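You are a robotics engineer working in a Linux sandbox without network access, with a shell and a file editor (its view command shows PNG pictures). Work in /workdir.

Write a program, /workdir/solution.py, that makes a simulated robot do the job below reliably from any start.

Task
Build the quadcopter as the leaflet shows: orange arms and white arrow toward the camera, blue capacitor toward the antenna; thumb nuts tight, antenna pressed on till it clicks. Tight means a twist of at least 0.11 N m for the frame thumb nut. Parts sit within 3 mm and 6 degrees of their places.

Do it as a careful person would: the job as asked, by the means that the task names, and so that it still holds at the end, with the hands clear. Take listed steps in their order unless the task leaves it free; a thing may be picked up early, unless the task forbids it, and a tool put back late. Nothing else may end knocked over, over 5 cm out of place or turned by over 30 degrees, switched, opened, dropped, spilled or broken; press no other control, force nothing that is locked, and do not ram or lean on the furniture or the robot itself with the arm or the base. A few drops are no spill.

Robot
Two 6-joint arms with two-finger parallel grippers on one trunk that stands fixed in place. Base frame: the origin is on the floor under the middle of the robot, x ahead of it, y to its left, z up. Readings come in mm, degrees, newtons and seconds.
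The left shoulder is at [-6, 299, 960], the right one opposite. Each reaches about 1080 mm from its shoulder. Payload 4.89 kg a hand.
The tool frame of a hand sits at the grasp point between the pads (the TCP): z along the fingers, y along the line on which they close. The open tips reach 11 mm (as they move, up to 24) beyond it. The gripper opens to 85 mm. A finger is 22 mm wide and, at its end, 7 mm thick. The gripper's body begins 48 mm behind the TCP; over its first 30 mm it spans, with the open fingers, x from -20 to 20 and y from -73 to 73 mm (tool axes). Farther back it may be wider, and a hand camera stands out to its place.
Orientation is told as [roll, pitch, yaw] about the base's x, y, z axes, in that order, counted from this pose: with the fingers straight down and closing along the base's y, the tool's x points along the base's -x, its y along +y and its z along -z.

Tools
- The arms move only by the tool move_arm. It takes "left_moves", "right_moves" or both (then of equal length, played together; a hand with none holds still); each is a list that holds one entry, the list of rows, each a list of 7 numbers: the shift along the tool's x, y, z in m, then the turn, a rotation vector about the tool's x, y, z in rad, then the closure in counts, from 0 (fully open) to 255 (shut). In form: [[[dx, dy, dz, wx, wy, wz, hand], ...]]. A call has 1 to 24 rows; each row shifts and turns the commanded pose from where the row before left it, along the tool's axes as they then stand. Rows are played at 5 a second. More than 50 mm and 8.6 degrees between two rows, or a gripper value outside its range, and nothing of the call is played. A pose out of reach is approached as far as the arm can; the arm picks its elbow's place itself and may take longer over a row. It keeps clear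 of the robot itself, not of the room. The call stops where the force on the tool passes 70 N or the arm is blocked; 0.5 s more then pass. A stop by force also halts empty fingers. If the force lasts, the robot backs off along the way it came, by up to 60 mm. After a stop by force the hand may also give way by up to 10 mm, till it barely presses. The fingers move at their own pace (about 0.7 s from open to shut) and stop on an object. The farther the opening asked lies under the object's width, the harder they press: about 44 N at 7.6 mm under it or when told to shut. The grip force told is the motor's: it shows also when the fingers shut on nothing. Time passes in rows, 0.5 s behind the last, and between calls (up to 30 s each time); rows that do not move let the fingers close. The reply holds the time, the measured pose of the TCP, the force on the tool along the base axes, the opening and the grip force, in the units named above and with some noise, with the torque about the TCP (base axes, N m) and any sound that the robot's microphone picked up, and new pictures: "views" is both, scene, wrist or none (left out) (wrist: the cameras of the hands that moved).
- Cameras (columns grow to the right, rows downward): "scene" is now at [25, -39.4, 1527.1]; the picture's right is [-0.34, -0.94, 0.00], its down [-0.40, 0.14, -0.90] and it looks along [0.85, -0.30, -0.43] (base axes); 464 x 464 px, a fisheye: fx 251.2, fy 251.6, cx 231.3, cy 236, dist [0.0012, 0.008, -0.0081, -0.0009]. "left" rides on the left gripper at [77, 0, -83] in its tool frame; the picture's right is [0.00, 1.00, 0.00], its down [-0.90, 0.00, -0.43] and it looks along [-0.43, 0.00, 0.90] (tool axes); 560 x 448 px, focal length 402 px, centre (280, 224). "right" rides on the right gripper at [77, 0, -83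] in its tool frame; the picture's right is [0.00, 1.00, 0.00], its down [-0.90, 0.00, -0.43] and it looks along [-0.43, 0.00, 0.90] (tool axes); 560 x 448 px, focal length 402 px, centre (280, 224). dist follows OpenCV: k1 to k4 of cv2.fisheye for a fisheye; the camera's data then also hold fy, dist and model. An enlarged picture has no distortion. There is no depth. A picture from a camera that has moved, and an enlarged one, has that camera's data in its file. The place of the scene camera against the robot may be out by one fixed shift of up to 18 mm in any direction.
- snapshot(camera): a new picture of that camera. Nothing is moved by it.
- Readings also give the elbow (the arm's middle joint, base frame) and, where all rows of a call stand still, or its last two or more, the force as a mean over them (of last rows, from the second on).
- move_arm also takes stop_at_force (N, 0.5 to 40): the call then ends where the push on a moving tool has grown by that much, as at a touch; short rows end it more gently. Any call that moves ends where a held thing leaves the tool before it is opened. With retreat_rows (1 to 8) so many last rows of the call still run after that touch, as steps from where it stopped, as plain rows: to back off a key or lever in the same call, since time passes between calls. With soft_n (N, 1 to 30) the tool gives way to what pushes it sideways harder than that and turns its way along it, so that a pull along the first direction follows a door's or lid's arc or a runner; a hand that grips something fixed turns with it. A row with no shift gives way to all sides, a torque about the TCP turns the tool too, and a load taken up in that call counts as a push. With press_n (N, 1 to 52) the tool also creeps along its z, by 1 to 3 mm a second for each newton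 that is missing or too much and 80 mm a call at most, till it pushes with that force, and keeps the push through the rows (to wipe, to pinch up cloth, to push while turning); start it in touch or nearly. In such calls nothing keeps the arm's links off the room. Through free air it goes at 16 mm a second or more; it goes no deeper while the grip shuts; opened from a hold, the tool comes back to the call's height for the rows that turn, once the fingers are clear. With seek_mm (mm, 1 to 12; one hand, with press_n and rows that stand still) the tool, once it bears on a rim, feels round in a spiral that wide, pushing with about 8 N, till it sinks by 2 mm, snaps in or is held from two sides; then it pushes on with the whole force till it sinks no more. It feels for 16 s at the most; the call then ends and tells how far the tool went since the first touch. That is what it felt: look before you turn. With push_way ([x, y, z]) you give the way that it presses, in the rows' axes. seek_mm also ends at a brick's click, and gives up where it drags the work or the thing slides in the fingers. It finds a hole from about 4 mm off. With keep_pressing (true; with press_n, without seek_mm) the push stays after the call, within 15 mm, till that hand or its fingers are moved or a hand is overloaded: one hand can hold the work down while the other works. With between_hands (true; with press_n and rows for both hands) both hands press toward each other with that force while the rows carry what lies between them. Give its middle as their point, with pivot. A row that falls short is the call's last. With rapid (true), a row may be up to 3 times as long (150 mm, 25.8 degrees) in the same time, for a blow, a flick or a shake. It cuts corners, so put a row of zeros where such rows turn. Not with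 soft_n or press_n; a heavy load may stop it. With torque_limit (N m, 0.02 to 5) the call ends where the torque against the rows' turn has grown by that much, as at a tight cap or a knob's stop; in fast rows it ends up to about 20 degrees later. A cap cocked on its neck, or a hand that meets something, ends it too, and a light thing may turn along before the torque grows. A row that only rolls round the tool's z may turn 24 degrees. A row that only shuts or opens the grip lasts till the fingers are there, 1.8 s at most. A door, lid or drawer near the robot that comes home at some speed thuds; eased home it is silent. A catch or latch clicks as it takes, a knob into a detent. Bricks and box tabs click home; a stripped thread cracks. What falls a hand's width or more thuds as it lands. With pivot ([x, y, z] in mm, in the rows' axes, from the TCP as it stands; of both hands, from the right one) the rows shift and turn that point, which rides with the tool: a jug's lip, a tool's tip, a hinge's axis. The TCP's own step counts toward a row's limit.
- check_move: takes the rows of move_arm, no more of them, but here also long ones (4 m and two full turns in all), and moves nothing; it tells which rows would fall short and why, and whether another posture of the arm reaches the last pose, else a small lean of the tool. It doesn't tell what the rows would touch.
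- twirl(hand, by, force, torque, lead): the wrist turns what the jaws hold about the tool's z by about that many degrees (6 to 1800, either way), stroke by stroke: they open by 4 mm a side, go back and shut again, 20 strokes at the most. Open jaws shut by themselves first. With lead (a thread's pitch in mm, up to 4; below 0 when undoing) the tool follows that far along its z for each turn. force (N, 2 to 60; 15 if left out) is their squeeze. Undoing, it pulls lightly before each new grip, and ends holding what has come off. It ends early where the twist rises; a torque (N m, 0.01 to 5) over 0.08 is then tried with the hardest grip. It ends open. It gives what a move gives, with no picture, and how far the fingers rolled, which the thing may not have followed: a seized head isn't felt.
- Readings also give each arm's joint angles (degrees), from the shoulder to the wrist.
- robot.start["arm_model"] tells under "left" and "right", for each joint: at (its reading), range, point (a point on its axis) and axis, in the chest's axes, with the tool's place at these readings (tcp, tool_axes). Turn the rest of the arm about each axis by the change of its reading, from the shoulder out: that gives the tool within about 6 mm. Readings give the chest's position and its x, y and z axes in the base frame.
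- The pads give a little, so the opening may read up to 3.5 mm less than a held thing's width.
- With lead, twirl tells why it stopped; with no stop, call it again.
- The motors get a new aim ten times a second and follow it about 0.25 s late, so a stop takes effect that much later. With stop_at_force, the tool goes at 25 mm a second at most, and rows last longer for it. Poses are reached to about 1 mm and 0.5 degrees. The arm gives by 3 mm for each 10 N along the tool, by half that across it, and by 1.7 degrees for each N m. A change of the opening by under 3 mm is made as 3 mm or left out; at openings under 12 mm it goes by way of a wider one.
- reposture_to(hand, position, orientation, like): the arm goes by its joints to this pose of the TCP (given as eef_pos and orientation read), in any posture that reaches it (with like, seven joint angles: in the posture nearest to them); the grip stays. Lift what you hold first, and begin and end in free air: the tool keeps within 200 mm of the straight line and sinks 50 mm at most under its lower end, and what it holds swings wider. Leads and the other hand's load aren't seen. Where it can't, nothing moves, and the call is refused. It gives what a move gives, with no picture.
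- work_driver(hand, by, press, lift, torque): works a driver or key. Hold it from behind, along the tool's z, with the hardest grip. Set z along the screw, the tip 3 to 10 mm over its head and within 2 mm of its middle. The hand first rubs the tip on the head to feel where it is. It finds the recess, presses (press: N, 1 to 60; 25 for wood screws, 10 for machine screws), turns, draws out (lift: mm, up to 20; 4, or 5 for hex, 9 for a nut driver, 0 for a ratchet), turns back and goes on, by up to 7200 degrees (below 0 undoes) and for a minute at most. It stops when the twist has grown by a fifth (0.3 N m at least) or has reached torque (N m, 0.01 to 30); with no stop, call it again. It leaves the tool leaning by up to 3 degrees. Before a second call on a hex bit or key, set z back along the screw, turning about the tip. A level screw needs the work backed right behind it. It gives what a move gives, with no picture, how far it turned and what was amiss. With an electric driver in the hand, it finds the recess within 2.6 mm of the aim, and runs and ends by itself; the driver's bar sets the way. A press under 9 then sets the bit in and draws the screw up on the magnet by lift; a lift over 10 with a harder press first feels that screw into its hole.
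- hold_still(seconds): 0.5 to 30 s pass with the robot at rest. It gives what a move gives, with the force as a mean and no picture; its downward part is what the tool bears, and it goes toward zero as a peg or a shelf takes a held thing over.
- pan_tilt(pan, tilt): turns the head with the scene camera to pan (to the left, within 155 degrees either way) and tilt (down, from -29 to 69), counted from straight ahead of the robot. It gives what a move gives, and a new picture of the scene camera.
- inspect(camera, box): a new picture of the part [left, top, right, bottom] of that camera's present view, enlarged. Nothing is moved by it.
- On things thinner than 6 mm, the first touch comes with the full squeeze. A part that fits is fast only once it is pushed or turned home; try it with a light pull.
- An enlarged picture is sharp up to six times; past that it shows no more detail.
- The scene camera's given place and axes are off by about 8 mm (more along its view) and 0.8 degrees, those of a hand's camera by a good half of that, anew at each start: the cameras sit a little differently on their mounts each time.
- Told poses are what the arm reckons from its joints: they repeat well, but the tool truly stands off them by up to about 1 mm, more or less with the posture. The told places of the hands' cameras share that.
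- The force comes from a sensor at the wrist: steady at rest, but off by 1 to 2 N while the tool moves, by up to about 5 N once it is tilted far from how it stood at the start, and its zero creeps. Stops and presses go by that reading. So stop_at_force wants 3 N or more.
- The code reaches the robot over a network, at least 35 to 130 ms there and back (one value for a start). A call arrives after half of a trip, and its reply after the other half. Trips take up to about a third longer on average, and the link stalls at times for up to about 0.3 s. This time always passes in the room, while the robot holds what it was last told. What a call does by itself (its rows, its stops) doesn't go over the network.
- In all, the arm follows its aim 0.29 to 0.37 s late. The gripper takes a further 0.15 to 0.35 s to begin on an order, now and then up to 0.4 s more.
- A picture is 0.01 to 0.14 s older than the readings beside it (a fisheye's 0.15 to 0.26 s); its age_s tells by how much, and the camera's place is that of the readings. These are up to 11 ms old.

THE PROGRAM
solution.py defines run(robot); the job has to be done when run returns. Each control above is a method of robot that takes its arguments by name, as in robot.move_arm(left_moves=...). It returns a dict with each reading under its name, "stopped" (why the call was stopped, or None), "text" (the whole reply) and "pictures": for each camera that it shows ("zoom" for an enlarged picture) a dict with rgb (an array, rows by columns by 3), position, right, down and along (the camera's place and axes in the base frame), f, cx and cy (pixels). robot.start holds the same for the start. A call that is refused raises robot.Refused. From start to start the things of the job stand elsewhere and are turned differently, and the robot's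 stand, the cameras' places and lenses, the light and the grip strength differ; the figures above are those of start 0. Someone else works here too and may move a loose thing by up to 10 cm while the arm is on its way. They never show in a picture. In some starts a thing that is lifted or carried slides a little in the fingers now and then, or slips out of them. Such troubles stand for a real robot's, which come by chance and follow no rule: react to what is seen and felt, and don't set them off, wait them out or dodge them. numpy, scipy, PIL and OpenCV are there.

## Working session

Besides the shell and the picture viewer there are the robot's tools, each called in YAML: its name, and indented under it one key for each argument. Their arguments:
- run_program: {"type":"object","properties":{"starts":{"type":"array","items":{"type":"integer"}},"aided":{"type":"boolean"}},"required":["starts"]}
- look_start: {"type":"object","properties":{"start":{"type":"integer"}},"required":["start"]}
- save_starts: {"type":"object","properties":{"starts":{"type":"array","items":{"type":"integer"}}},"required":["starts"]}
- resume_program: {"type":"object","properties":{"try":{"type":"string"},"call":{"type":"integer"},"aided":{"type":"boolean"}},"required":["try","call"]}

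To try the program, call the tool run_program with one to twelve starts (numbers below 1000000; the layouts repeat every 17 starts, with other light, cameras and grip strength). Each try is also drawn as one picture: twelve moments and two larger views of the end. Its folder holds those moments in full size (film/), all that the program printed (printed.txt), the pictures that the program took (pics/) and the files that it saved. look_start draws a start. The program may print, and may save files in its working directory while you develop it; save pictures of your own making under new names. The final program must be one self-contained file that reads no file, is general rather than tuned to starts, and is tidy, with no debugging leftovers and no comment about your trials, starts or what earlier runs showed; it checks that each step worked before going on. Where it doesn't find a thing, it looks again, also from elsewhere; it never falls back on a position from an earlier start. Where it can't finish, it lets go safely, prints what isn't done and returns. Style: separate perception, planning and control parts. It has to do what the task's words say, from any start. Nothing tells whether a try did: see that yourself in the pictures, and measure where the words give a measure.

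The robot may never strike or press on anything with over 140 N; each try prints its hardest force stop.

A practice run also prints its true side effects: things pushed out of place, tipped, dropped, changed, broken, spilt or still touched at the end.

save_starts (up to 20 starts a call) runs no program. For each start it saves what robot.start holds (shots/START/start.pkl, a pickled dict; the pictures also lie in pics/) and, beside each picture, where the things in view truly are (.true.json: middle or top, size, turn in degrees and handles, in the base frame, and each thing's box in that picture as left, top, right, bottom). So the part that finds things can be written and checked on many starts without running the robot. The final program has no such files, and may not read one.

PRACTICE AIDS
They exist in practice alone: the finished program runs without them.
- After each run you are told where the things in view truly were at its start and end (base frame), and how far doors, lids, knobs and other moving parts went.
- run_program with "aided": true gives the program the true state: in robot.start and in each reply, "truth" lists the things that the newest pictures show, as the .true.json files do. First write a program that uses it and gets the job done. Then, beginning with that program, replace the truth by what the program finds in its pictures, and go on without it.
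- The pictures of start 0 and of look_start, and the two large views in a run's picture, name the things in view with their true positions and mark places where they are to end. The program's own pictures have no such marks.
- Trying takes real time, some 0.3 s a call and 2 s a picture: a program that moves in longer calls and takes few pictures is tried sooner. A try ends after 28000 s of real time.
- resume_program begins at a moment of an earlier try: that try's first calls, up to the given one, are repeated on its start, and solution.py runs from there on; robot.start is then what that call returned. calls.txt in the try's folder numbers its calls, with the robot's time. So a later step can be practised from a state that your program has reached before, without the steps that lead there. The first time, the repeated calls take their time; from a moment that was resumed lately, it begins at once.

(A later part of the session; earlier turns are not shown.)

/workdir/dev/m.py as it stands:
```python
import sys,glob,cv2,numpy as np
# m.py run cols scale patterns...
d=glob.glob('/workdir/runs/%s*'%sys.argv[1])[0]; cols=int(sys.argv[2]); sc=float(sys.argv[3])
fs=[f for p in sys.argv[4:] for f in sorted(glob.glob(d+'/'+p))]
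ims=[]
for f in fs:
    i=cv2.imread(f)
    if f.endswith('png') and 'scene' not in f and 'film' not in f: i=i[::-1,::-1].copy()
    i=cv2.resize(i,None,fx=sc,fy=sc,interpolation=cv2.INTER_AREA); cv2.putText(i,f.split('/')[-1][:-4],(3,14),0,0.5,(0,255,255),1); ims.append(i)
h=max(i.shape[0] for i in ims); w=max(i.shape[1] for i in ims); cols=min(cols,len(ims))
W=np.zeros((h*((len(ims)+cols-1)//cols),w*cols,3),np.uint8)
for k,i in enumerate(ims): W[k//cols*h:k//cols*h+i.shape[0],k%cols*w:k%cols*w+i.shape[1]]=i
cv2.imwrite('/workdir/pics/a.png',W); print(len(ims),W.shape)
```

run_program:
  starts: [1,6,7,9]
  aided: true

```text
start 1: the program ran to its end; ended at 299 s after 158 calls; force stops 0; side effects: none; picture: runs/018_start1/film.png
truly, at the start (base frame, mm): bottom plate middle [928.0, -282.0, 767.0], turned 169.0 degrees; orange motor arm middle [841.0, -11.0, 769.0], turned -87.0 degrees; standoff middle [817.0, -439.0, 754.0], turned -145.0 degrees; orange motor arm middle [941.0, -6.0, 769.0], turned -87.0 degrees; standoff middle [784.0, -707.0, 754.0], turned -131.0 degrees; teal motor arm middle [891.0, -8.0, 769.0], turned -87.0 degrees; standoff middle [963.0, -585.0, 758.0], turned -26.0 degrees; teal motor arm middle [991.0, -3.0, 769.0], turned -87.0 degrees; standoff middle [826.0, -677.0, 758.0], turned -34.0 degrees; clamp plate middle [913.0, -709.0, 767.0], turned -141.0 degrees; speed controller board middle [935.0, -486.0, 749.0], turned -90.0 degrees; flight controller board middle [993.0, -493.0, 748.0], turned -90.0 degrees; nose camera middle [834.0, 94.0, 757.0], turned 144.0 degrees; top plate middle [916.0, -688.0, 755.0], turned 0.0 degrees; frame thumb nut middle [841.0, -475.0, 750.0], turned -90.0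 degrees; frame thumb nut middle [898.0, -559.0, 750.0], turned -61.0 degrees
truly, at the end (base frame, mm): bottom plate middle [928.0, -282.0, 767.0], turned 169.0 degrees; orange motor arm middle [841.0, -11.0, 769.0], turned -87.0 degrees; orange motor arm middle [941.0, -6.0, 769.0], turned -87.0 degrees; standoff middle [784.0, -707.0, 754.0], turned -131.0 degrees; teal motor arm middle [891.0, -8.0, 769.0], turned -87.0 degrees; standoff middle [963.0, -585.0, 758.0], turned -26.0 degrees; teal motor arm middle [991.0, -3.0, 769.0], turned -87.0 degrees; standoff middle [826.0, -677.0, 758.0], turned -34.0 degrees; clamp plate middle [913.0, -709.0, 767.0], turned -141.0 degrees; speed controller board middle [935.0, -486.0, 749.0], turned -90.0 degrees; nose camera middle [834.0, 94.0, 757.0], turned 144.0 degrees; top plate middle [916.0, -688.0, 755.0], turned 0.0 degrees; frame thumb nut middle [898.0, -559.0, 750.0], turned -61.0 degrees; frame thumb nut middle [934.0, -619.0, 750.0], turned -66.0 degrees; tail antenna middle [946.0, 124.0, 780.0], turned -87.0 degrees; plate tray middle [911.0, -585.0, 748.0], turned -90.0 degrees
missing [] 19

start 6: the program ran to its end; ended at 314 s after 174 calls; force stops 0; side effects: none; picture: runs/018_start6/film.png
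truly, at the start (base frame, mm): bottom plate middle [806.0, -183.0, 767.0], turned 107.0 degrees; orange motor arm middle [746.0, -5.0, 764.0], turned 84.0 degrees; standoff middle [795.0, -361.0, 758.0], turned 142.0 degrees; orange motor arm middle [843.0, 97.0, 769.0], turned -90.0 degrees; standoff middle [759.0, -510.0, 758.0], turned 127.0 degrees; teal motor arm middle [793.0, 97.0, 769.0], turned -90.0 degrees; standoff middle [673.0, -450.0, 745.0], turned -79.0 degrees; teal motor arm middle [893.0, 97.0, 769.0], turned -90.0 degrees; standoff middle [900.0, -435.0, 758.0], turned 174.0 degrees; clamp plate middle [705.0, -604.0, 762.0], turned 140.0 degrees; speed controller board middle [835.0, -386.0, 749.0], turned -90.0 degrees; flight controller board middle [727.0, -401.0, 748.0], turned -110.0 degrees; nose camera middle [989.0, 229.0, 753.0], turned -28.0 degrees; top plate middle [816.0, -588.0, 755.0], turned 0.0 degrees; frame thumb nut middle [903.0, -334.0, 746.0], turned 141.0 degrees; frame thumb nut middle [865.0, -520.0, 750.0], turned 27.0 degrees
truly, at the end (base frame, mm): bottom plate middle [806.0, -183.0, 767.0], turned 107.0 degrees; orange motor arm middle [746.0, -5.0, 764.0], turned 84.0 degrees; orange motor arm middle [843.0, 97.0, 769.0], turned -90.0 degrees; standoff middle [759.0, -510.0, 758.0], turned 127.0 degrees; teal motor arm middle [793.0, 97.0, 769.0], turned -90.0 degrees; teal motor arm middle [893.0, 97.0, 769.0], turned -90.0 degrees; clamp plate middle [705.0, -604.0, 762.0], turned 140.0 degrees; speed controller board middle [835.0, -386.0, 749.0], turned -90.0 degrees; flight controller board middle [727.0, -401.0, 748.0], turned -110.0 degrees; nose camera middle [989.0, 229.0, 753.0], turned -28.0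 degrees; top plate middle [816.0, -588.0, 755.0], turned 0.0 degrees; frame thumb nut middle [817.0, -525.0, 750.0], turned 102.0 degrees; plate tray middle [811.0, -485.0, 748.0], turned -90.0 degrees
missing [] 19

start 7: the program crashed; ended at 1198 s after 560 calls; force stops 0; side effects: none; picture: runs/018_start7/film.png
truly, at the start (base frame, mm): bottom plate middle [794.0, -189.0, 767.0], turned -152.0 degrees; orange motor arm middle [714.0, 91.0, 769.0], turned -87.0 degrees; standoff middle [736.0, -406.0, 758.0], turned -146.0 degrees; orange motor arm middle [814.0, 96.0, 769.0], turned -87.0 degrees; standoff middle [641.0, -597.0, 754.0], turned -178.0 degrees; teal motor arm middle [764.0, 94.0, 769.0], turned -87.0 degrees; standoff middle [804.0, -516.0, 758.0], turned 74.0 degrees; teal motor arm middle [864.0, 99.0, 769.0], turned -87.0 degrees; standoff middle [881.0, -566.0, 754.0], turned 178.0 degrees; clamp plate middle [641.0, -490.0, 760.0], turned -90.0 degrees; speed controller board middle [785.0, -386.0, 749.0], turned -90.0 degrees; flight controller board middle [843.0, -393.0, 748.0], turned -90.0 degrees; nose camera middle [726.0, 239.0, 757.0], turned -35.0 degrees; top plate middle [766.0, -588.0, 755.0], turned 0.0 degrees; frame thumb nut middle [715.0, -357.0, 750.0], turned -176.0 degrees; frame thumb nut middle [897.0, -425.0, 746.0], turned 57.0 degrees
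truly, at the end (base frame, mm): bottom plate middle [794.0, -189.0, 767.0], turned -152.0 degrees; orange motor arm middle [714.0, 91.0, 769.0], turned -87.0 degrees; orange motor arm middle [814.0, 96.0, 769.0], turned -87.0 degrees; teal motor arm middle [764.0, 94.0, 769.0], turned -87.0 degrees; teal motor arm middle [864.0, 99.0, 769.0], turned -87.0 degrees; speed controller board middle [785.0, -386.0, 749.0], turned -90.0 degrees; flight controller board middle [843.0, -393.0, 748.0], turned -90.0 degrees; nose camera middle [726.0, 239.0, 757.0], turned -35.0 degrees; frame thumb nut middle [715.0, -357.0, 750.0], turned -176.0 degrees; tail antenna middle [820.0, 226.0, 780.0], turned -87.0 degrees; quadcopter leaflet middle [1046.0, -252.0, 873.0], turned -83.0 degrees; plate tray middle [761.0, -485.0, 748.0], turned -90.0 degrees; arm tray middle [780.0, 132.0, 747.0], turned -87.0 degrees
Trying again: the right camera could not be calibrated.
Trying again: the right camera could not be calibrated.
Trying again: the right camera could not be calibrated.
Trying again: the right camera could not be calibrated.
Trying again: the right camera could not be calibrated.
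Trying again: the right camera could not be calibrated.
Trying again: the right camera could not be calibrated.
Trying again: the right camera could not be calibrated.
Trying again: the right camera could not be calibrated.
Trying again: the right camera could not be calibrated.
Trying again: the right camera could not be calibrated.
Trying again: the right camera could not be calibrated.
Trying again: the right camera could not be calibrated.
Trying again: the right camera could not be calibrated.
Traceback (most recent call last):
  File "solution.py", line 2348, in run
    job.persist(job.scout.survey); dump(job,'survey'); log('missing',[(k.name,n) for k,n in b.missing().items()],'cpu',_time.process_time()-t0)
    ~~~~~~~~~~~^^^^^^^^^^^^^^^^^^
  File "solution.py", line 2211, in persist
    raise Impasse("too many tries")
<run_path>.Impasse: too many tries

start 9: the program crashed; ended at 1244 s after 560 calls; force stops 0; side effects: none; picture: runs/018_start9/film.png
truly, at the start (base frame, mm): bottom plate middle [811.0, -256.0, 767.0], turned -29.0 degrees; orange motor arm middle [741.0, 50.0, 769.0], turned -92.0 degrees; standoff middle [810.0, -350.0, 754.0], turned -8.0 degrees; orange motor arm middle [841.0, 47.0, 769.0], turned -92.0 degrees; standoff middle [993.0, -525.0, 754.0], turned -39.0 degrees; teal motor arm middle [791.0, 48.0, 769.0], turned -92.0 degrees; standoff middle [690.0, -508.0, 754.0], turned -32.0 degrees; teal motor arm middle [891.0, 45.0, 769.0], turned -92.0 degrees; standoff middle [778.0, -589.0, 758.0], turned -8.0 degrees; clamp plate middle [888.0, -478.0, 765.0], turned 97.0 degrees; speed controller board middle [835.0, -437.0, 749.0], turned -90.0 degrees; flight controller board middle [893.0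, -443.0, 748.0], turned -90.0 degrees; nose camera middle [765.0, 157.0, 757.0], turned 67.0 degrees; top plate middle [816.0, -638.0, 755.0], turned 0.0 degrees; frame thumb nut middle [739.0, -383.0, 746.0], turned -44.0 degrees; frame thumb nut middle [688.0, -554.0, 746.0], turned -27.0 degrees
truly, at the end (base frame, mm): bottom plate middle [811.0, -256.0, 767.0], turned -29.0 degrees; orange motor arm middle [741.0, 50.0, 769.0], turned -92.0 degrees; standoff middle [810.0, -350.0, 754.0], turned -8.0 degrees; orange motor arm middle [841.0, 47.0, 769.0], turned -92.0 degrees; teal motor arm middle [791.0, 48.0, 769.0], turned -92.0 degrees; teal motor arm middle [891.0, 45.0, 769.0], turned -92.0 degrees; clamp plate middle [888.0, -478.0, 765.0], turned 97.0 degrees; speed controller board middle [835.0, -437.0, 749.0], turned -90.0 degrees; flight controller board middle [893.0, -443.0, 748.0], turned -90.0 degrees; nose camera middle [765.0, 157.0, 757.0], turned 67.0 degrees; frame thumb nut middle [739.0, -383.0, 746.0], turned -44.0 degrees; tail antenna middle [857.0, 176.0, 780.0], turned -92.0 degrees; quadcopter leaflet middle [1098.0, -253.0, 873.0], turned -98.0 degrees; plate tray middle [811.0, -535.0, 748.0], turned -90.0 degrees; arm tray middle [810.0, 85.0, 747.0], turned -92.0 degrees
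Trying again: the right camera could not be calibrated.
Trying again: the right camera could not be calibrated.
Trying again: the right camera could not be calibrated.
Trying again: the right camera could not be calibrated.
Trying again: the right camera could not be calibrated.
Trying again: the right camera could not be calibrated.
Trying again: the right camera could not be calibrated.
Trying again: the right camera could not be calibrated.
Trying again: the right camera could not be calibrated.
Trying again: the right camera could not be calibrated.
Trying again: the right camera could not be calibrated.
Trying again: the right camera could not be calibrated.
Trying again: the right camera could not be calibrated.
Trying again: the right camera could not be calibrated.
Traceback (most recent call last):
  File "solution.py", line 2348, in run
    job.persist(job.scout.survey); dump(job,'survey'); log('missing',[(k.name,n) for k,n in b.missing().items()],'cpu',_time.process_time()-t0)
    ~~~~~~~~~~~^^^^^^^^^^^^^^^^^^
  File "solution.py", line 2211, in persist
    raise Impasse("too many tries")
<run_path>.Impasse: too many tries
```

```bash
cd /workdir; head -50 runs/018_start7/log.txt | cut -c1-170; grep -v "measure " runs/018_start1/log.txt | cut -c1-190; wc -l solution.py
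```

```text
#24    leaflet (952.33 -262.21 740.00 y7.00 l0.00) 407.26
#24    tray (784.00 128.00 740.00 y3.00 l0.00) (783.56 127.69 740.24 y3.04 l0.16) 0.67
#24    tray (764.00 -482.00 740.00 y0.00 l0.00) (764.71 -483.42 740.03 y-0.01 l0.10) 0.59
#24    review 
      +teal motor arm (768.18 138.22 746.12 y-87.00 l5.20) 
      +orange motor arm (818.98 140.57 746.12 y-88.50 l5.20) 
      +teal motor arm (869.34 143.62 746.12 y-90.00 l5.20) 
      +orange motor arm (715.00 136.58 746.12 y-87.00 l5.20) 
      +bottom plate (792.77 -194.96 740.00 y-151.50 l0.00)
#26    calibrate 1 0.00 (788.27 -187.92 739.99 y-151.34 l0.03) 0.42 [-0.17 1.45 -12.91 | 0.42 0.39 0.19]
#28    calibrate 2 2.11 (792.22 -191.76 739.98 y-150.89 l0.13) 0.28 [-8.41 7.64 -12.65 | 0.95 1.49 0.80]
#30    calibrate 3 4.49 (791.34 -193.66 739.92 y-151.15 l0.14) 0.22 [-9.44 6.29 -13.04 | 0.91 1.30 1.34]
#32    calibrate 4 5.59 (790.92 -193.93 739.96 y-152.19 l0.12) 0.24 [-7.62 8.75 -15.24 | 1.29 0.67 0.99]
#34    calibrate 5 2.69 (790.71 -194.25 739.95 y-153.27 l0.18) 0.25 [-6.09 7.53 -16.23 | 1.04 0.18 1.85]
#36    calibrate 6 2.13 (791.47 -193.81 739.83 y-149.96 l0.22) 0.38 [-9.12 7.19 -12.34 | 0.93 1.15 -1.08]
#38    calibrate 7 5.25 (789.62 -195.31 739.11 y-153.29 l0.16) 0.39 [1.21 4.17 -11.76 | 0.59 -1.15 1.52]
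#40    calibrate 8 3.19 (789.24 -195.50 738.81 y-153.64 l0.13) 0.40 [1.55 4.59 -10.89 | 0.74 -1.31 1.76]
#40 TROUBLE the right camera could not be calibrated
#64    leaflet (956.10 -264.10 740.00 y6.50 l0.00) 414.94
#64    tray (786.00 132.00 740.00 y3.00 l0.00) (785.75 130.87 740.02 y2.99 l0.07) 0.61
#64    tray (764.00 -486.00 740.00 y0.00 l0.00) (763.35 -487.56 740.09 y-1.91 l0.05) 0.53
#64    review 
      +teal motor arm (868.03 151.17 746.12 y-90.00 l5.20) 
      +orange motor arm (817.88 146.46 746.12 y-88.50 l5.20) 
      +teal motor arm (769.26 141.42 746.12 y-87.00 l5.20) 
      +orange motor arm (720.71 139.02 746.12 y-87.00 l5.20) 
      +bottom plate (791.73 -189.56 740.00 y-151.50 l0.00)
#66    calibrate 1 0.00 (787.47 -188.92 739.98 y-151.61 l0.03) 0.73 [0.00 1.48 -13.83 | 0.48 0.06 0.03]
#68    calibrate 2 2.02 (791.88 -191.46 739.99 y-151.10 l0.11) 0.30 [-7.57 5.40 -12.40 | 0.45 1.34 0.81]
#70    calibrate 3 3.87 (792.59 -193.14 739.90 y-150.86 l0.12) 0.28 [-9.39 8.00 -13.68 | 0.89 1.35 0.73]
#72    calibrate 4 7.41 (791.26 -193.94 739.92 y-151.59 l0.11) 0.25 [-9.47 7.61 -16.46 | 0.89 1.16 0.44]
#74    calibrate 5 3.98 (790.99 -194.04 739.91 y-152.45 l0.10) 0.25 [-6.24 8.50 -16.26 | 1.14 0.34 1.07]
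#76    calibrate 6 1.30 (791.55 -193.88 740.20 y-150.07 l0.16) 0.35 [-8.63 8.74 -14.26 | 1.15 1.05 -0.96]
#78    calibrate 7 5.53 (789.46 -195.64 739.02 y-153.42 l0.05) 0.43 [1.37 5.19 -11.49 | 0.81 -1.26 1.55]
#80    calibrate 8 3.19 (789.28 -195.67 738.81 y-153.74 l0.19) 0.43 [1.52 5.23 -10.82 | 0.86 -1.32 1.82]
#80 TROUBLE the right camera could not be calibrated
#104    leaflet (948.75 -269.84 740.00 y6.50 l0.00) 411.06
#104    tray (780.00 126.00 740.00 y3.00 l0.00) (779.65 127.02 740.02 y2.98 l0.16) 0.64
#104    tray (760.00 -488.00 740.00 y0.00 l0.00) (759.80 -486.90 740.00 y0.74 l0.02) 0.24
#104    review 
      +teal motor arm (857.14 145.07 755.00 y-87.00 l0.00) 
      +orange motor arm (808.03 142.75 755.00 y-85.50 l0.00) 
      +teal motor arm (764.43 140.61 755.00 y-87.00 l0.00) 
      +orange motor arm (711.57 134.94 746.12 y-87.00 l5.20) 
      +bottom plate (785.51 -194.02 740.00 y-151.50 l0.00)
#106    calibrate 1 0.00 (787.05 -188.81 739.98 y-151.61 l0.03) 0.71 [-0.00 1.57 -13.91 | 0.58 0.09 0.04]
#108    calibrate 2 1.34 (791.73 -191.13 739.98 y-150.82 l0.12) 0.28 [-7.72 6.79 -12.82 | 0.81 1.51 0.92]
#110    calibrate 3 4.49 (791.74 -193.24 739.92 y-151.32 l0.12) 0.24 [-8.87 6.63 -14.46 | 0.78 1.26 1.48]
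#112    calibrate 4 6.39 (791.07 -193.58 739.95 y-152.10 l0.17) 0.23 [-6.65 9.36 -15.12 | 1.37 0.53 1.13]
#114    calibrate 5 2.07 (790.85 -194.04 739.97 y-153.10 l0.25) 0.24 [-4.31 7.65 -15.89 | 1.02 -0.12 1.87]
#24    leaflet (1086.09 -199.95 740.00 y-3.50 l0.00) 413.09
#24    tray (912.00 24.00 740.00 y3.00 l0.00) (908.38 23.78 740.27 y3.02 l0.09) 0.59
#24    tray (912.00 -590.00 740.00 y0.00 l0.00) (911.06 -589.28 739.89 y-0.26 l0.05) 0.46
#24    review 
      +orange motor arm (841.82 31.66 746.12 y-88.50 l5.20) 
      +orange motor arm (943.62 38.12 746.12 y-90.00 l5.20) 
      +teal motor arm (988.54 38.60 755.00 y-87.00 l0.00) 
      +teal motor arm (891.95 35.65 746.12 y-90.00 l5.20) 
      +bottom plate (916.62 -285.38 740.00 y169.50 l0.00)
#26    calibrate 1 0.00 (922.37 -283.12 739.99 y168.46 l0.01) 0.61 [-0.11 0.70 -8.19 | -0.12 0.19 0.08]
#28    calibrate 2 1.58 (919.52 -281.64 740.00 y168.55 l0.03) 0.41 [1.37 -2.28 -7.02 | -0.24 0.35 0.02]
#30    calibrate 3 0.00 (920.27 -281.02 739.96 y169.68 l0.04) 0.58 [-0.38 -1.35 -9.18 | -0.15 0.75 -1.02]
#32    calibrate 4 0.00 (920.10 -280.91 739.85 y169.25 l0.01) 0.58 [0.54 -1.25 -9.11 | -0.09 0.56 -0.63]
#34    calibrate 5 0.70 (920.11 -281.00 739.88 y169.43 l0.18) 0.55 [0.80 -2.49 -9.06 | -0.39 0.49 -0.86]
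#36    calibrate 6 0.87 (920.10 -281.04 740.09 y169.20 l0.12) 0.62 [0.89 -2.45 -9.30 | -0.38 0.45 -0.60]
#38    calibrate 7 0.00 (920.01 -281.07 740.15 y169.03 l0.13) 0.67 [1.15 -2.63 -9.33 | -0.41 0.40 -0.43]
#40    calibrate 8 0.00 (919.97 -281.08 740.00 y169.02 l0.14) 0.69 [1.14 -2.67 -9.20 | -0.39 0.40 -0.42]
#43    calibrate 1 0.00 (887.25 36.40 753.99 y-87.18 l1.00) 0.97 [-0.00 0.54 -3.46 | 0.35 -0.24 -0.15]
#45    calibrate 2 1.63 (888.53 41.28 754.15 y-87.01 l0.45) 0.96 [2.13 2.33 -2.75 | 0.49 0.41 -0.03]
#47    calibrate 3 0.95 (887.55 41.06 754.42 y-86.11 l0.35) 0.90 [0.71 1.27 -3.18 | 0.24 0.73 -0.74]
#49    calibrate 4 0.00 (887.54 40.84 754.35 y-86.24 l0.42) 0.90 [1.54 0.19 -3.16 | 0.02 0.50 -0.67]
#51    calibrate 5 0.92 (887.51 40.88 754.48 y-86.16 l0.33) 0.91 [0.78 0.14 -3.24 | -0.01 0.69 -0.70]
#53    calibrate 6 0.00 (888.25 40.90 755.93 y-87.13 l0.16) 0.90 [1.36 1.00 -4.52 | 0.10 0.50 0.37]
#55    calibrate 7 0.71 (888.53 40.89 755.86 y-87.34 l0.13) 0.89 [1.05 0.89 -4.11 | 0.07 0.56 0.55]
#57    calibrate 8 0.66 (888.58 40.92 755.97 y-87.49 l0.21) 0.87 [1.12 0.78 -3.97 | 0.07 0.55 0.73]
#57    leaflet (1088.34 -193.18 740.00 y-3.00 l0.00) 410.33
#57    tray (912.00 28.00 740.00 y3.00 l0.00) (907.41 27.07 740.01 y2.46 l0.01) 0.50
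#57    tray (914.00 -586.00 740.00 y0.00 l0.00) (911.00 -585.96 740.00 y-0.01 l0.00) 0.76
#57    review 
      +orange motor arm (843.89 36.27 746.12 y-90.00 l5.20) 
      +orange motor arm (946.89 40.48 746.12 y-91.50 l5.20) 
      +teal motor arm (894.75 38.56 746.12 y-91.50 l5.20) 
      +teal motor arm (985.68 43.08 755.00 y-87.00 l0.00) 
      +bottom plate (921.37 -281.33 740.00 y169.50 l0.00) 
      +top plate (915.21 -690.01 752.80 y0.00 l0.00) 
      +clamp plate (916.61 -710.58 748.80 y42.00 l0.00) 
      +speed controller (934.83 -495.91 744.00 y-90.00 l0.00) 
      +flight controller (992.86 -493.89 744.00 y-90.00 l0.00) 
      +nose camera (836.51 88.57 744.00 y144.00 l0.00) 
      +thumb nut (841.13 -475.99 744.02 y0.00 l0.00) 
      +thumb nut (933.90 -619.52 744.02 y0.00 l0.00) 
      +thumb nut (898.85 -560.40 744.02 y0.00 l0.00) 
      +antenna (948.91 124.18 744.00 y0.00 l0.00) 
      +standoff (964.12 -586.41 744.00 y0.00 l0.00) 
      +standoff (826.82 -677.67 744.00 y0.00 l0.00) 
      +standoff (784.22 -707.37 740.00 y0.00 l0.00) 
      +standoff (817.50 -439.83 740.00 y0.00 l0.00) 
      +thumb nut (1034.07 -549.03 740.02 y0.00 l0.00)
#57 missing [] cpu 71.73
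#63 examined antenna (944.06 123.76 747.88 y-12.12 l0.65) 0.80 245.26
#63 RESULT antenna True 1.55 [-4.58 -1.66 3.88 | 0.07 -0.64 2.88] no truth
#67    review 
      +standoff (834.03 74.96 749.50 y54.00 l90.00)
#70 examined nose camera (838.04 89.85 747.48 y144.05 l1.36) 0.73 267.87
#70 RESULT nose camera True 0.52 [-0.49 -1.94 3.48 | -0.53 -1.25 0.04] err [ 0.8 -1.9  3.7] yaw 0 lean 1/0
#70 NO GRIP teal motor arm (985.68 43.08 755.00 y-87.00 l0.00)
#77 examined orange motor arm (934.57 45.50 760.26 y-85.80 l2.45) 0.86 470.41
#77 RESULT orange motor arm True 5.85 [-3.40 -12.44 14.51 | 0.19 7.65 5.70] err [-2.7  0.6  2.6] yaw 1 lean 2/0
#83 examined teal motor arm (888.41 42.85 758.96 y-87.21 l1.68) 0.67 485.04
#83 RESULT teal motor arm True 1.92 [-0.19 0.73 8.21 | -0.51 5.98 0.94] err [-0.1  0.   2. ] yaw -0 lean 2/0
#89 examined orange motor arm (838.69 39.55 759.97 y-87.43 l2.53) 0.76 551.00
#89 RESULT orange motor arm True 0.21 [-3.45 -3.04 14.22 | 2.62 5.55 2.45] err [-0.6  0.   4.2] yaw -0 lean 3/0
#97 examined bottom plate (920.06 -280.84 739.85 y169.03 l0.07) 0.57 725.58
#97 RESULT bottom plate True 0.60 [0.20 -3.52 -0.15 | 0.06 -0.04 -0.47] err [-0.6 -0.2  0.3] yaw 0 lean 0/0
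#104 examined standoff (816.50 -439.70 740.09 y-17.04 l0.05) 0.97 113.18
#104 RESULT standoff True 0.00 [-1.00 -0.13 0.09 | -0.01 0.05 -2.04] err [-0.5 -0.7  0.1] yaw 0 lean 0/0
#107    doubtful standoff (816.50 -439.70 740.09 y-17.04 l0.05) 1.00 0.52 0.14
#107    review 
      -standoff (816.50 -439.70 740.09 y-17.04 l0.05) 
      +standoff (816.57 -440.08 740.00 y0.00 l0.00)
#110 examined thumb nut (840.61 -475.68 743.85 y-15.84 l0.01) 0.96 144.16
#110 RESULT thumb nut True 0.00 [0.07 -0.01 -0.21 | -0.01 0.00 -4.59] err [-0.4 -0.7 -0.2] yaw 0 lean 0/0
#116 examined speed controller (934.67 -495.85 743.88 y-89.93 l0.11) 0.93 669.78
#116 RESULT speed controller True 0.66 [-0.06 -0.17 -0.12 | 0.02 -0.10 0.07] err [-0.3 -1.2 -0.2] yaw 0 lean 0/0
#122 examined flight controller (992.85 -493.54 743.72 y-89.91 l0.06) 0.99 727.83
#122 RESULT flight controller True 2.89 [-0.30 -0.02 0.00 | 0.04 0.03 0.04] err [-0.1 -0.5 -0.3] yaw 0 lean 0/0
#122 NO GRIP thumb nut (1034.07 -549.03 740.02 y0.00 l0.00)
#128 examined thumb nut (897.61 -559.53 743.80 y24.00 l0.00) 0.95 142.81
#128 RESULT thumb nut True 0.05 [-0.64 1.38 -0.22 | -0.00 0.00 -6.00] err [-0.4 -0.5 -0.3] yaw 0 lean 0/0
#134 examined standoff (962.54 -585.60 744.22 y-10.30 l0.05) 1.00 130.81
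#134 RESULT standoff True 1.55 [-1.73 0.37 0.22 | 0.01 0.05 4.70] err [-0.4 -0.6  0.2] yaw 0 lean 0/0
#140 examined thumb nut (933.58 -619.54 744.10 y-0.37 l0.01) 0.97 145.55
#140 RESULT thumb nut True 0.39 [-0.11 0.29 0.03 | -0.01 0.00 -1.88] err [-0.4 -0.5  0. ] yaw 0 lean 0/0
#146 examined standoff (825.51 -677.51 744.03 y-31.51 l0.04) 0.98 114.48
#146 RESULT standoff True 0.00 [-1.22 -0.51 0.03 | 0.00 0.04 -1.51] err [-0.5 -0.5  0. ] yaw 0 lean 0/0
#146 NO GRIP top plate (915.42 -688.83 752.48 y0.61 l1.37)
#152 examined standoff (783.78 -707.48 740.11 y-34.67 l0.07) 1.00 115.68
#152 RESULT standoff True 0.00 [-0.06 0.12 0.10 | -0.02 0.06 -2.49] err [-0.2 -0.5  0.1] yaw 0 lean 0/0
#158 examined clamp plate (912.48 -709.72 755.47 y39.21 l1.17) 0.71 438.39
#158 RESULT clamp plate True 5.06 [-0.43 0.64 0.10 | -1.70 0.16 0.14] err [-0.5 -0.5  0.6] yaw 0 lean 1/1
2359 solution.py
```

```bash
cd /workdir && python3 dev/m.py 018_start7 4 0.8 'o0040_cal*' && cp pics/a.png pics/b.png && python3 dev/m.py 018_start1 4 0.8 'o0057_cal*'; grep -v "measure " runs/018_start6/log.txt | cut -c1-150 | grep -v "^   \|examined"
```

```text
8 (716, 1792, 3)
8 (716, 1792, 3)
#24    leaflet (986.23 -265.41 740.00 y12.00 l0.00) 410.53
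#24    tray (816.00 132.00 740.00 y0.00 l0.00) (814.48 131.47 739.90 y-0.49 l0.03) 0.41
#24    tray (810.00 -482.00 740.00 y0.00 l0.00) (807.03 -480.66 740.12 y-0.14 l0.04) 0.50
#24    review 
#26    calibrate 1 0.00 (800.13 -171.62 740.00 y105.71 l0.02) 0.73 [-0.13 -0.30 3.73 | -0.14 0.37 0.17]
#28    calibrate 2 1.44 (803.17 -175.84 740.00 y105.75 l0.05) 0.68 [-4.45 1.18 5.28 | -0.44 0.40 0.17]
#30    calibrate 3 0.68 (802.52 -175.75 740.01 y106.67 l0.17) 0.61 [-3.33 -0.04 4.70 | -0.62 0.23 -0.65]
#32    calibrate 4 0.62 (802.79 -175.32 739.93 y107.24 l0.03) 0.63 [-2.49 1.34 3.83 | -0.30 0.02 -0.83]
#34    calibrate 5 0.65 (802.80 -175.34 739.99 y106.79 l0.04) 0.64 [-1.60 1.33 3.71 | -0.30 -0.22 -0.44]
#36    calibrate 6 1.06 (802.68 -175.27 738.56 y106.90 l0.05) 0.65 [-1.79 0.26 5.02 | -0.41 -0.14 -0.54]
#38    calibrate 7 0.00 (802.74 -175.25 738.58 y106.88 l0.07) 0.68 [-2.00 0.30 5.00 | -0.42 -0.10 -0.50]
#40    calibrate 8 0.92 (802.75 -175.30 738.47 y106.84 l0.07) 0.66 [-1.97 0.22 5.14 | -0.42 -0.12 -0.45]
#43    calibrate 1 0.00 (796.60 142.65 755.14 y-90.54 l0.37) 0.84 [0.14 0.65 -6.46 | -0.16 -0.30 -0.14]
#45    calibrate 2 2.93 (792.98 148.23 755.36 y-90.42 l0.20) 0.82 [3.43 -0.26 -7.64 | 0.42 0.24 -0.02]
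#47    calibrate 3 0.00 (792.23 148.09 755.22 y-89.87 l0.14) 0.78 [3.42 -0.90 -7.84 | 0.34 0.23 -0.55]
#49    calibrate 4 0.66 (792.11 147.83 755.02 y-89.80 l0.04) 0.79 [3.66 -1.91 -7.64 | 0.13 0.13 -0.68]
#51    calibrate 5 0.92 (792.14 147.85 754.66 y-89.92 l0.17) 0.80 [4.42 -0.82 -7.62 | 0.43 -0.04 -0.63]
#53    calibrate 6 0.63 (792.02 147.84 755.12 y-89.81 l0.10) 0.82 [4.61 -0.45 -8.28 | 0.49 -0.08 -0.71]
#55    calibrate 7 0.68 (792.36 147.79 755.06 y-90.10 l0.13) 0.84 [4.34 -0.54 -7.82 | 0.46 -0.04 -0.45]
#57    calibrate 8 0.90 (792.38 147.72 754.92 y-90.07 l0.18) 0.85 [4.34 -0.56 -7.49 | 0.46 -0.05 -0.49]
#57    leaflet (987.57 -266.09 740.00 y12.50 l0.00) 414.22
#57    tray (812.00 136.00 740.00 y0.00 l0.00) (810.04 135.08 740.21 y-0.03 l0.06) 0.72
#57    tray (814.00 -484.00 740.00 y0.00 l0.00) (810.37 -483.98 739.89 y0.11 l0.15) 0.81
#57    review 
#57 missing [] cpu 73.75
#63 RESULT nose camera True 1.62 [-0.26 -1.52 1.30 | -0.06 -0.01 4.54] err [-1.7  0.2  1.4] yaw -0 lean 0/0
#69 RESULT antenna True 0.00 [-2.07 0.01 3.12 | -0.15 -0.23 -1.33] err [-1.8 -0.3  3.1] yaw 0 lean 0/0
#75 RESULT orange motor arm True 0.13 [1.26 -2.33 11.64 | 0.05 6.53 1.13] err [-1.1  0.5  1.1] yaw -0 lean 1/0
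#81 RESULT teal motor arm True 0.31 [-2.25 -2.52 12.85 | 1.80 5.39 2.94] err [-0.8  0.9  3.1] yaw 0 lean 2/0
#87 RESULT teal motor arm True 0.12 [0.57 -0.22 -0.47 | -0.01 -0.17 0.33] err [-1.   0.3  1.2] yaw -0 lean 1/0
#94 RESULT orange motor arm True 2.74 [2.57 -2.13 5.85 | 0.11 0.99 1.28] err [-0.3 -0.8  1.4] yaw -0 lean 4/6
#101 RESULT bottom plate True 0.20 [1.26 -2.23 -0.97 | 0.09 0.02 0.35] err [-1.1  0.6 -0.5] yaw -0 lean 0/0
#108 RESULT thumb nut True 0.96 [-0.30 0.10 -0.44 | -0.00 -0.01 -6.92] err [-0.6  1.  -0.5] yaw 0 lean 0/0
#114 RESULT standoff True 0.03 [-0.34 0.97 -0.07 | 0.01 0.04 -1.59] err [-1.1  0.7 -0.1] yaw 0 lean 0/0
#120 RESULT speed controller True 0.85 [0.24 0.56 -1.04 | 0.05 0.04 0.04] err [-0.8  0.3 -1.1] yaw 0 lean 0/0
#126 RESULT flight controller True 2.43 [0.45 0.27 -1.00 | -0.09 0.05 -0.59] err [-1.1  1.2 -1. ] yaw -0 lean 0/0
#132 RESULT standoff True 0.00 [-0.68 0.12 -0.33 | 0.01 0.02 -3.20] err [-0.8  1.1 -0.3] yaw 0 lean 0/0
#138 RESULT standoff True 5.53 [0.35 0.34 -0.76 | -1.59 0.00 -0.00] err [-0.5  1.7  0.1] yaw 0 lean 90/90
#144 RESULT thumb nut True 2.36 [-0.11 -0.40 -0.20 | -0.00 0.01 -3.00] err [-1.2  1.1 -0.5] yaw 0 lean 0/0
#150 RESULT standoff True 0.00 [-0.69 -0.05 -0.97 | 0.28 0.67 0.71] err [-0.8  1.  -1. ] yaw 0 lean 1/0
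#156 RESULT thumb nut True 3.35 [0.42 0.10 -2.35 | -0.57 0.50 2.08] err [-0.6  0.6 -2.4] yaw 0 lean 1/0
#162 RESULT thumb nut True 0.00 [-1.26 -0.43 -0.42 | -0.00 -0.00 5.49] err [-0.9  1.1 -0.4] yaw 0 lean 0/0
#168 RESULT top plate True 2.51 [-0.65 1.14 1.31 | 0.57 0.60 -0.15] err [-0.1  1.  -1.2] yaw -0 lean 0/0
#174 RESULT clamp plate True 0.00 [1.79 -1.99 -5.40 | -0.04 -0.33 0.11] err [-0.6 -0.1 -2.5] yaw -0 lean 0/0
```

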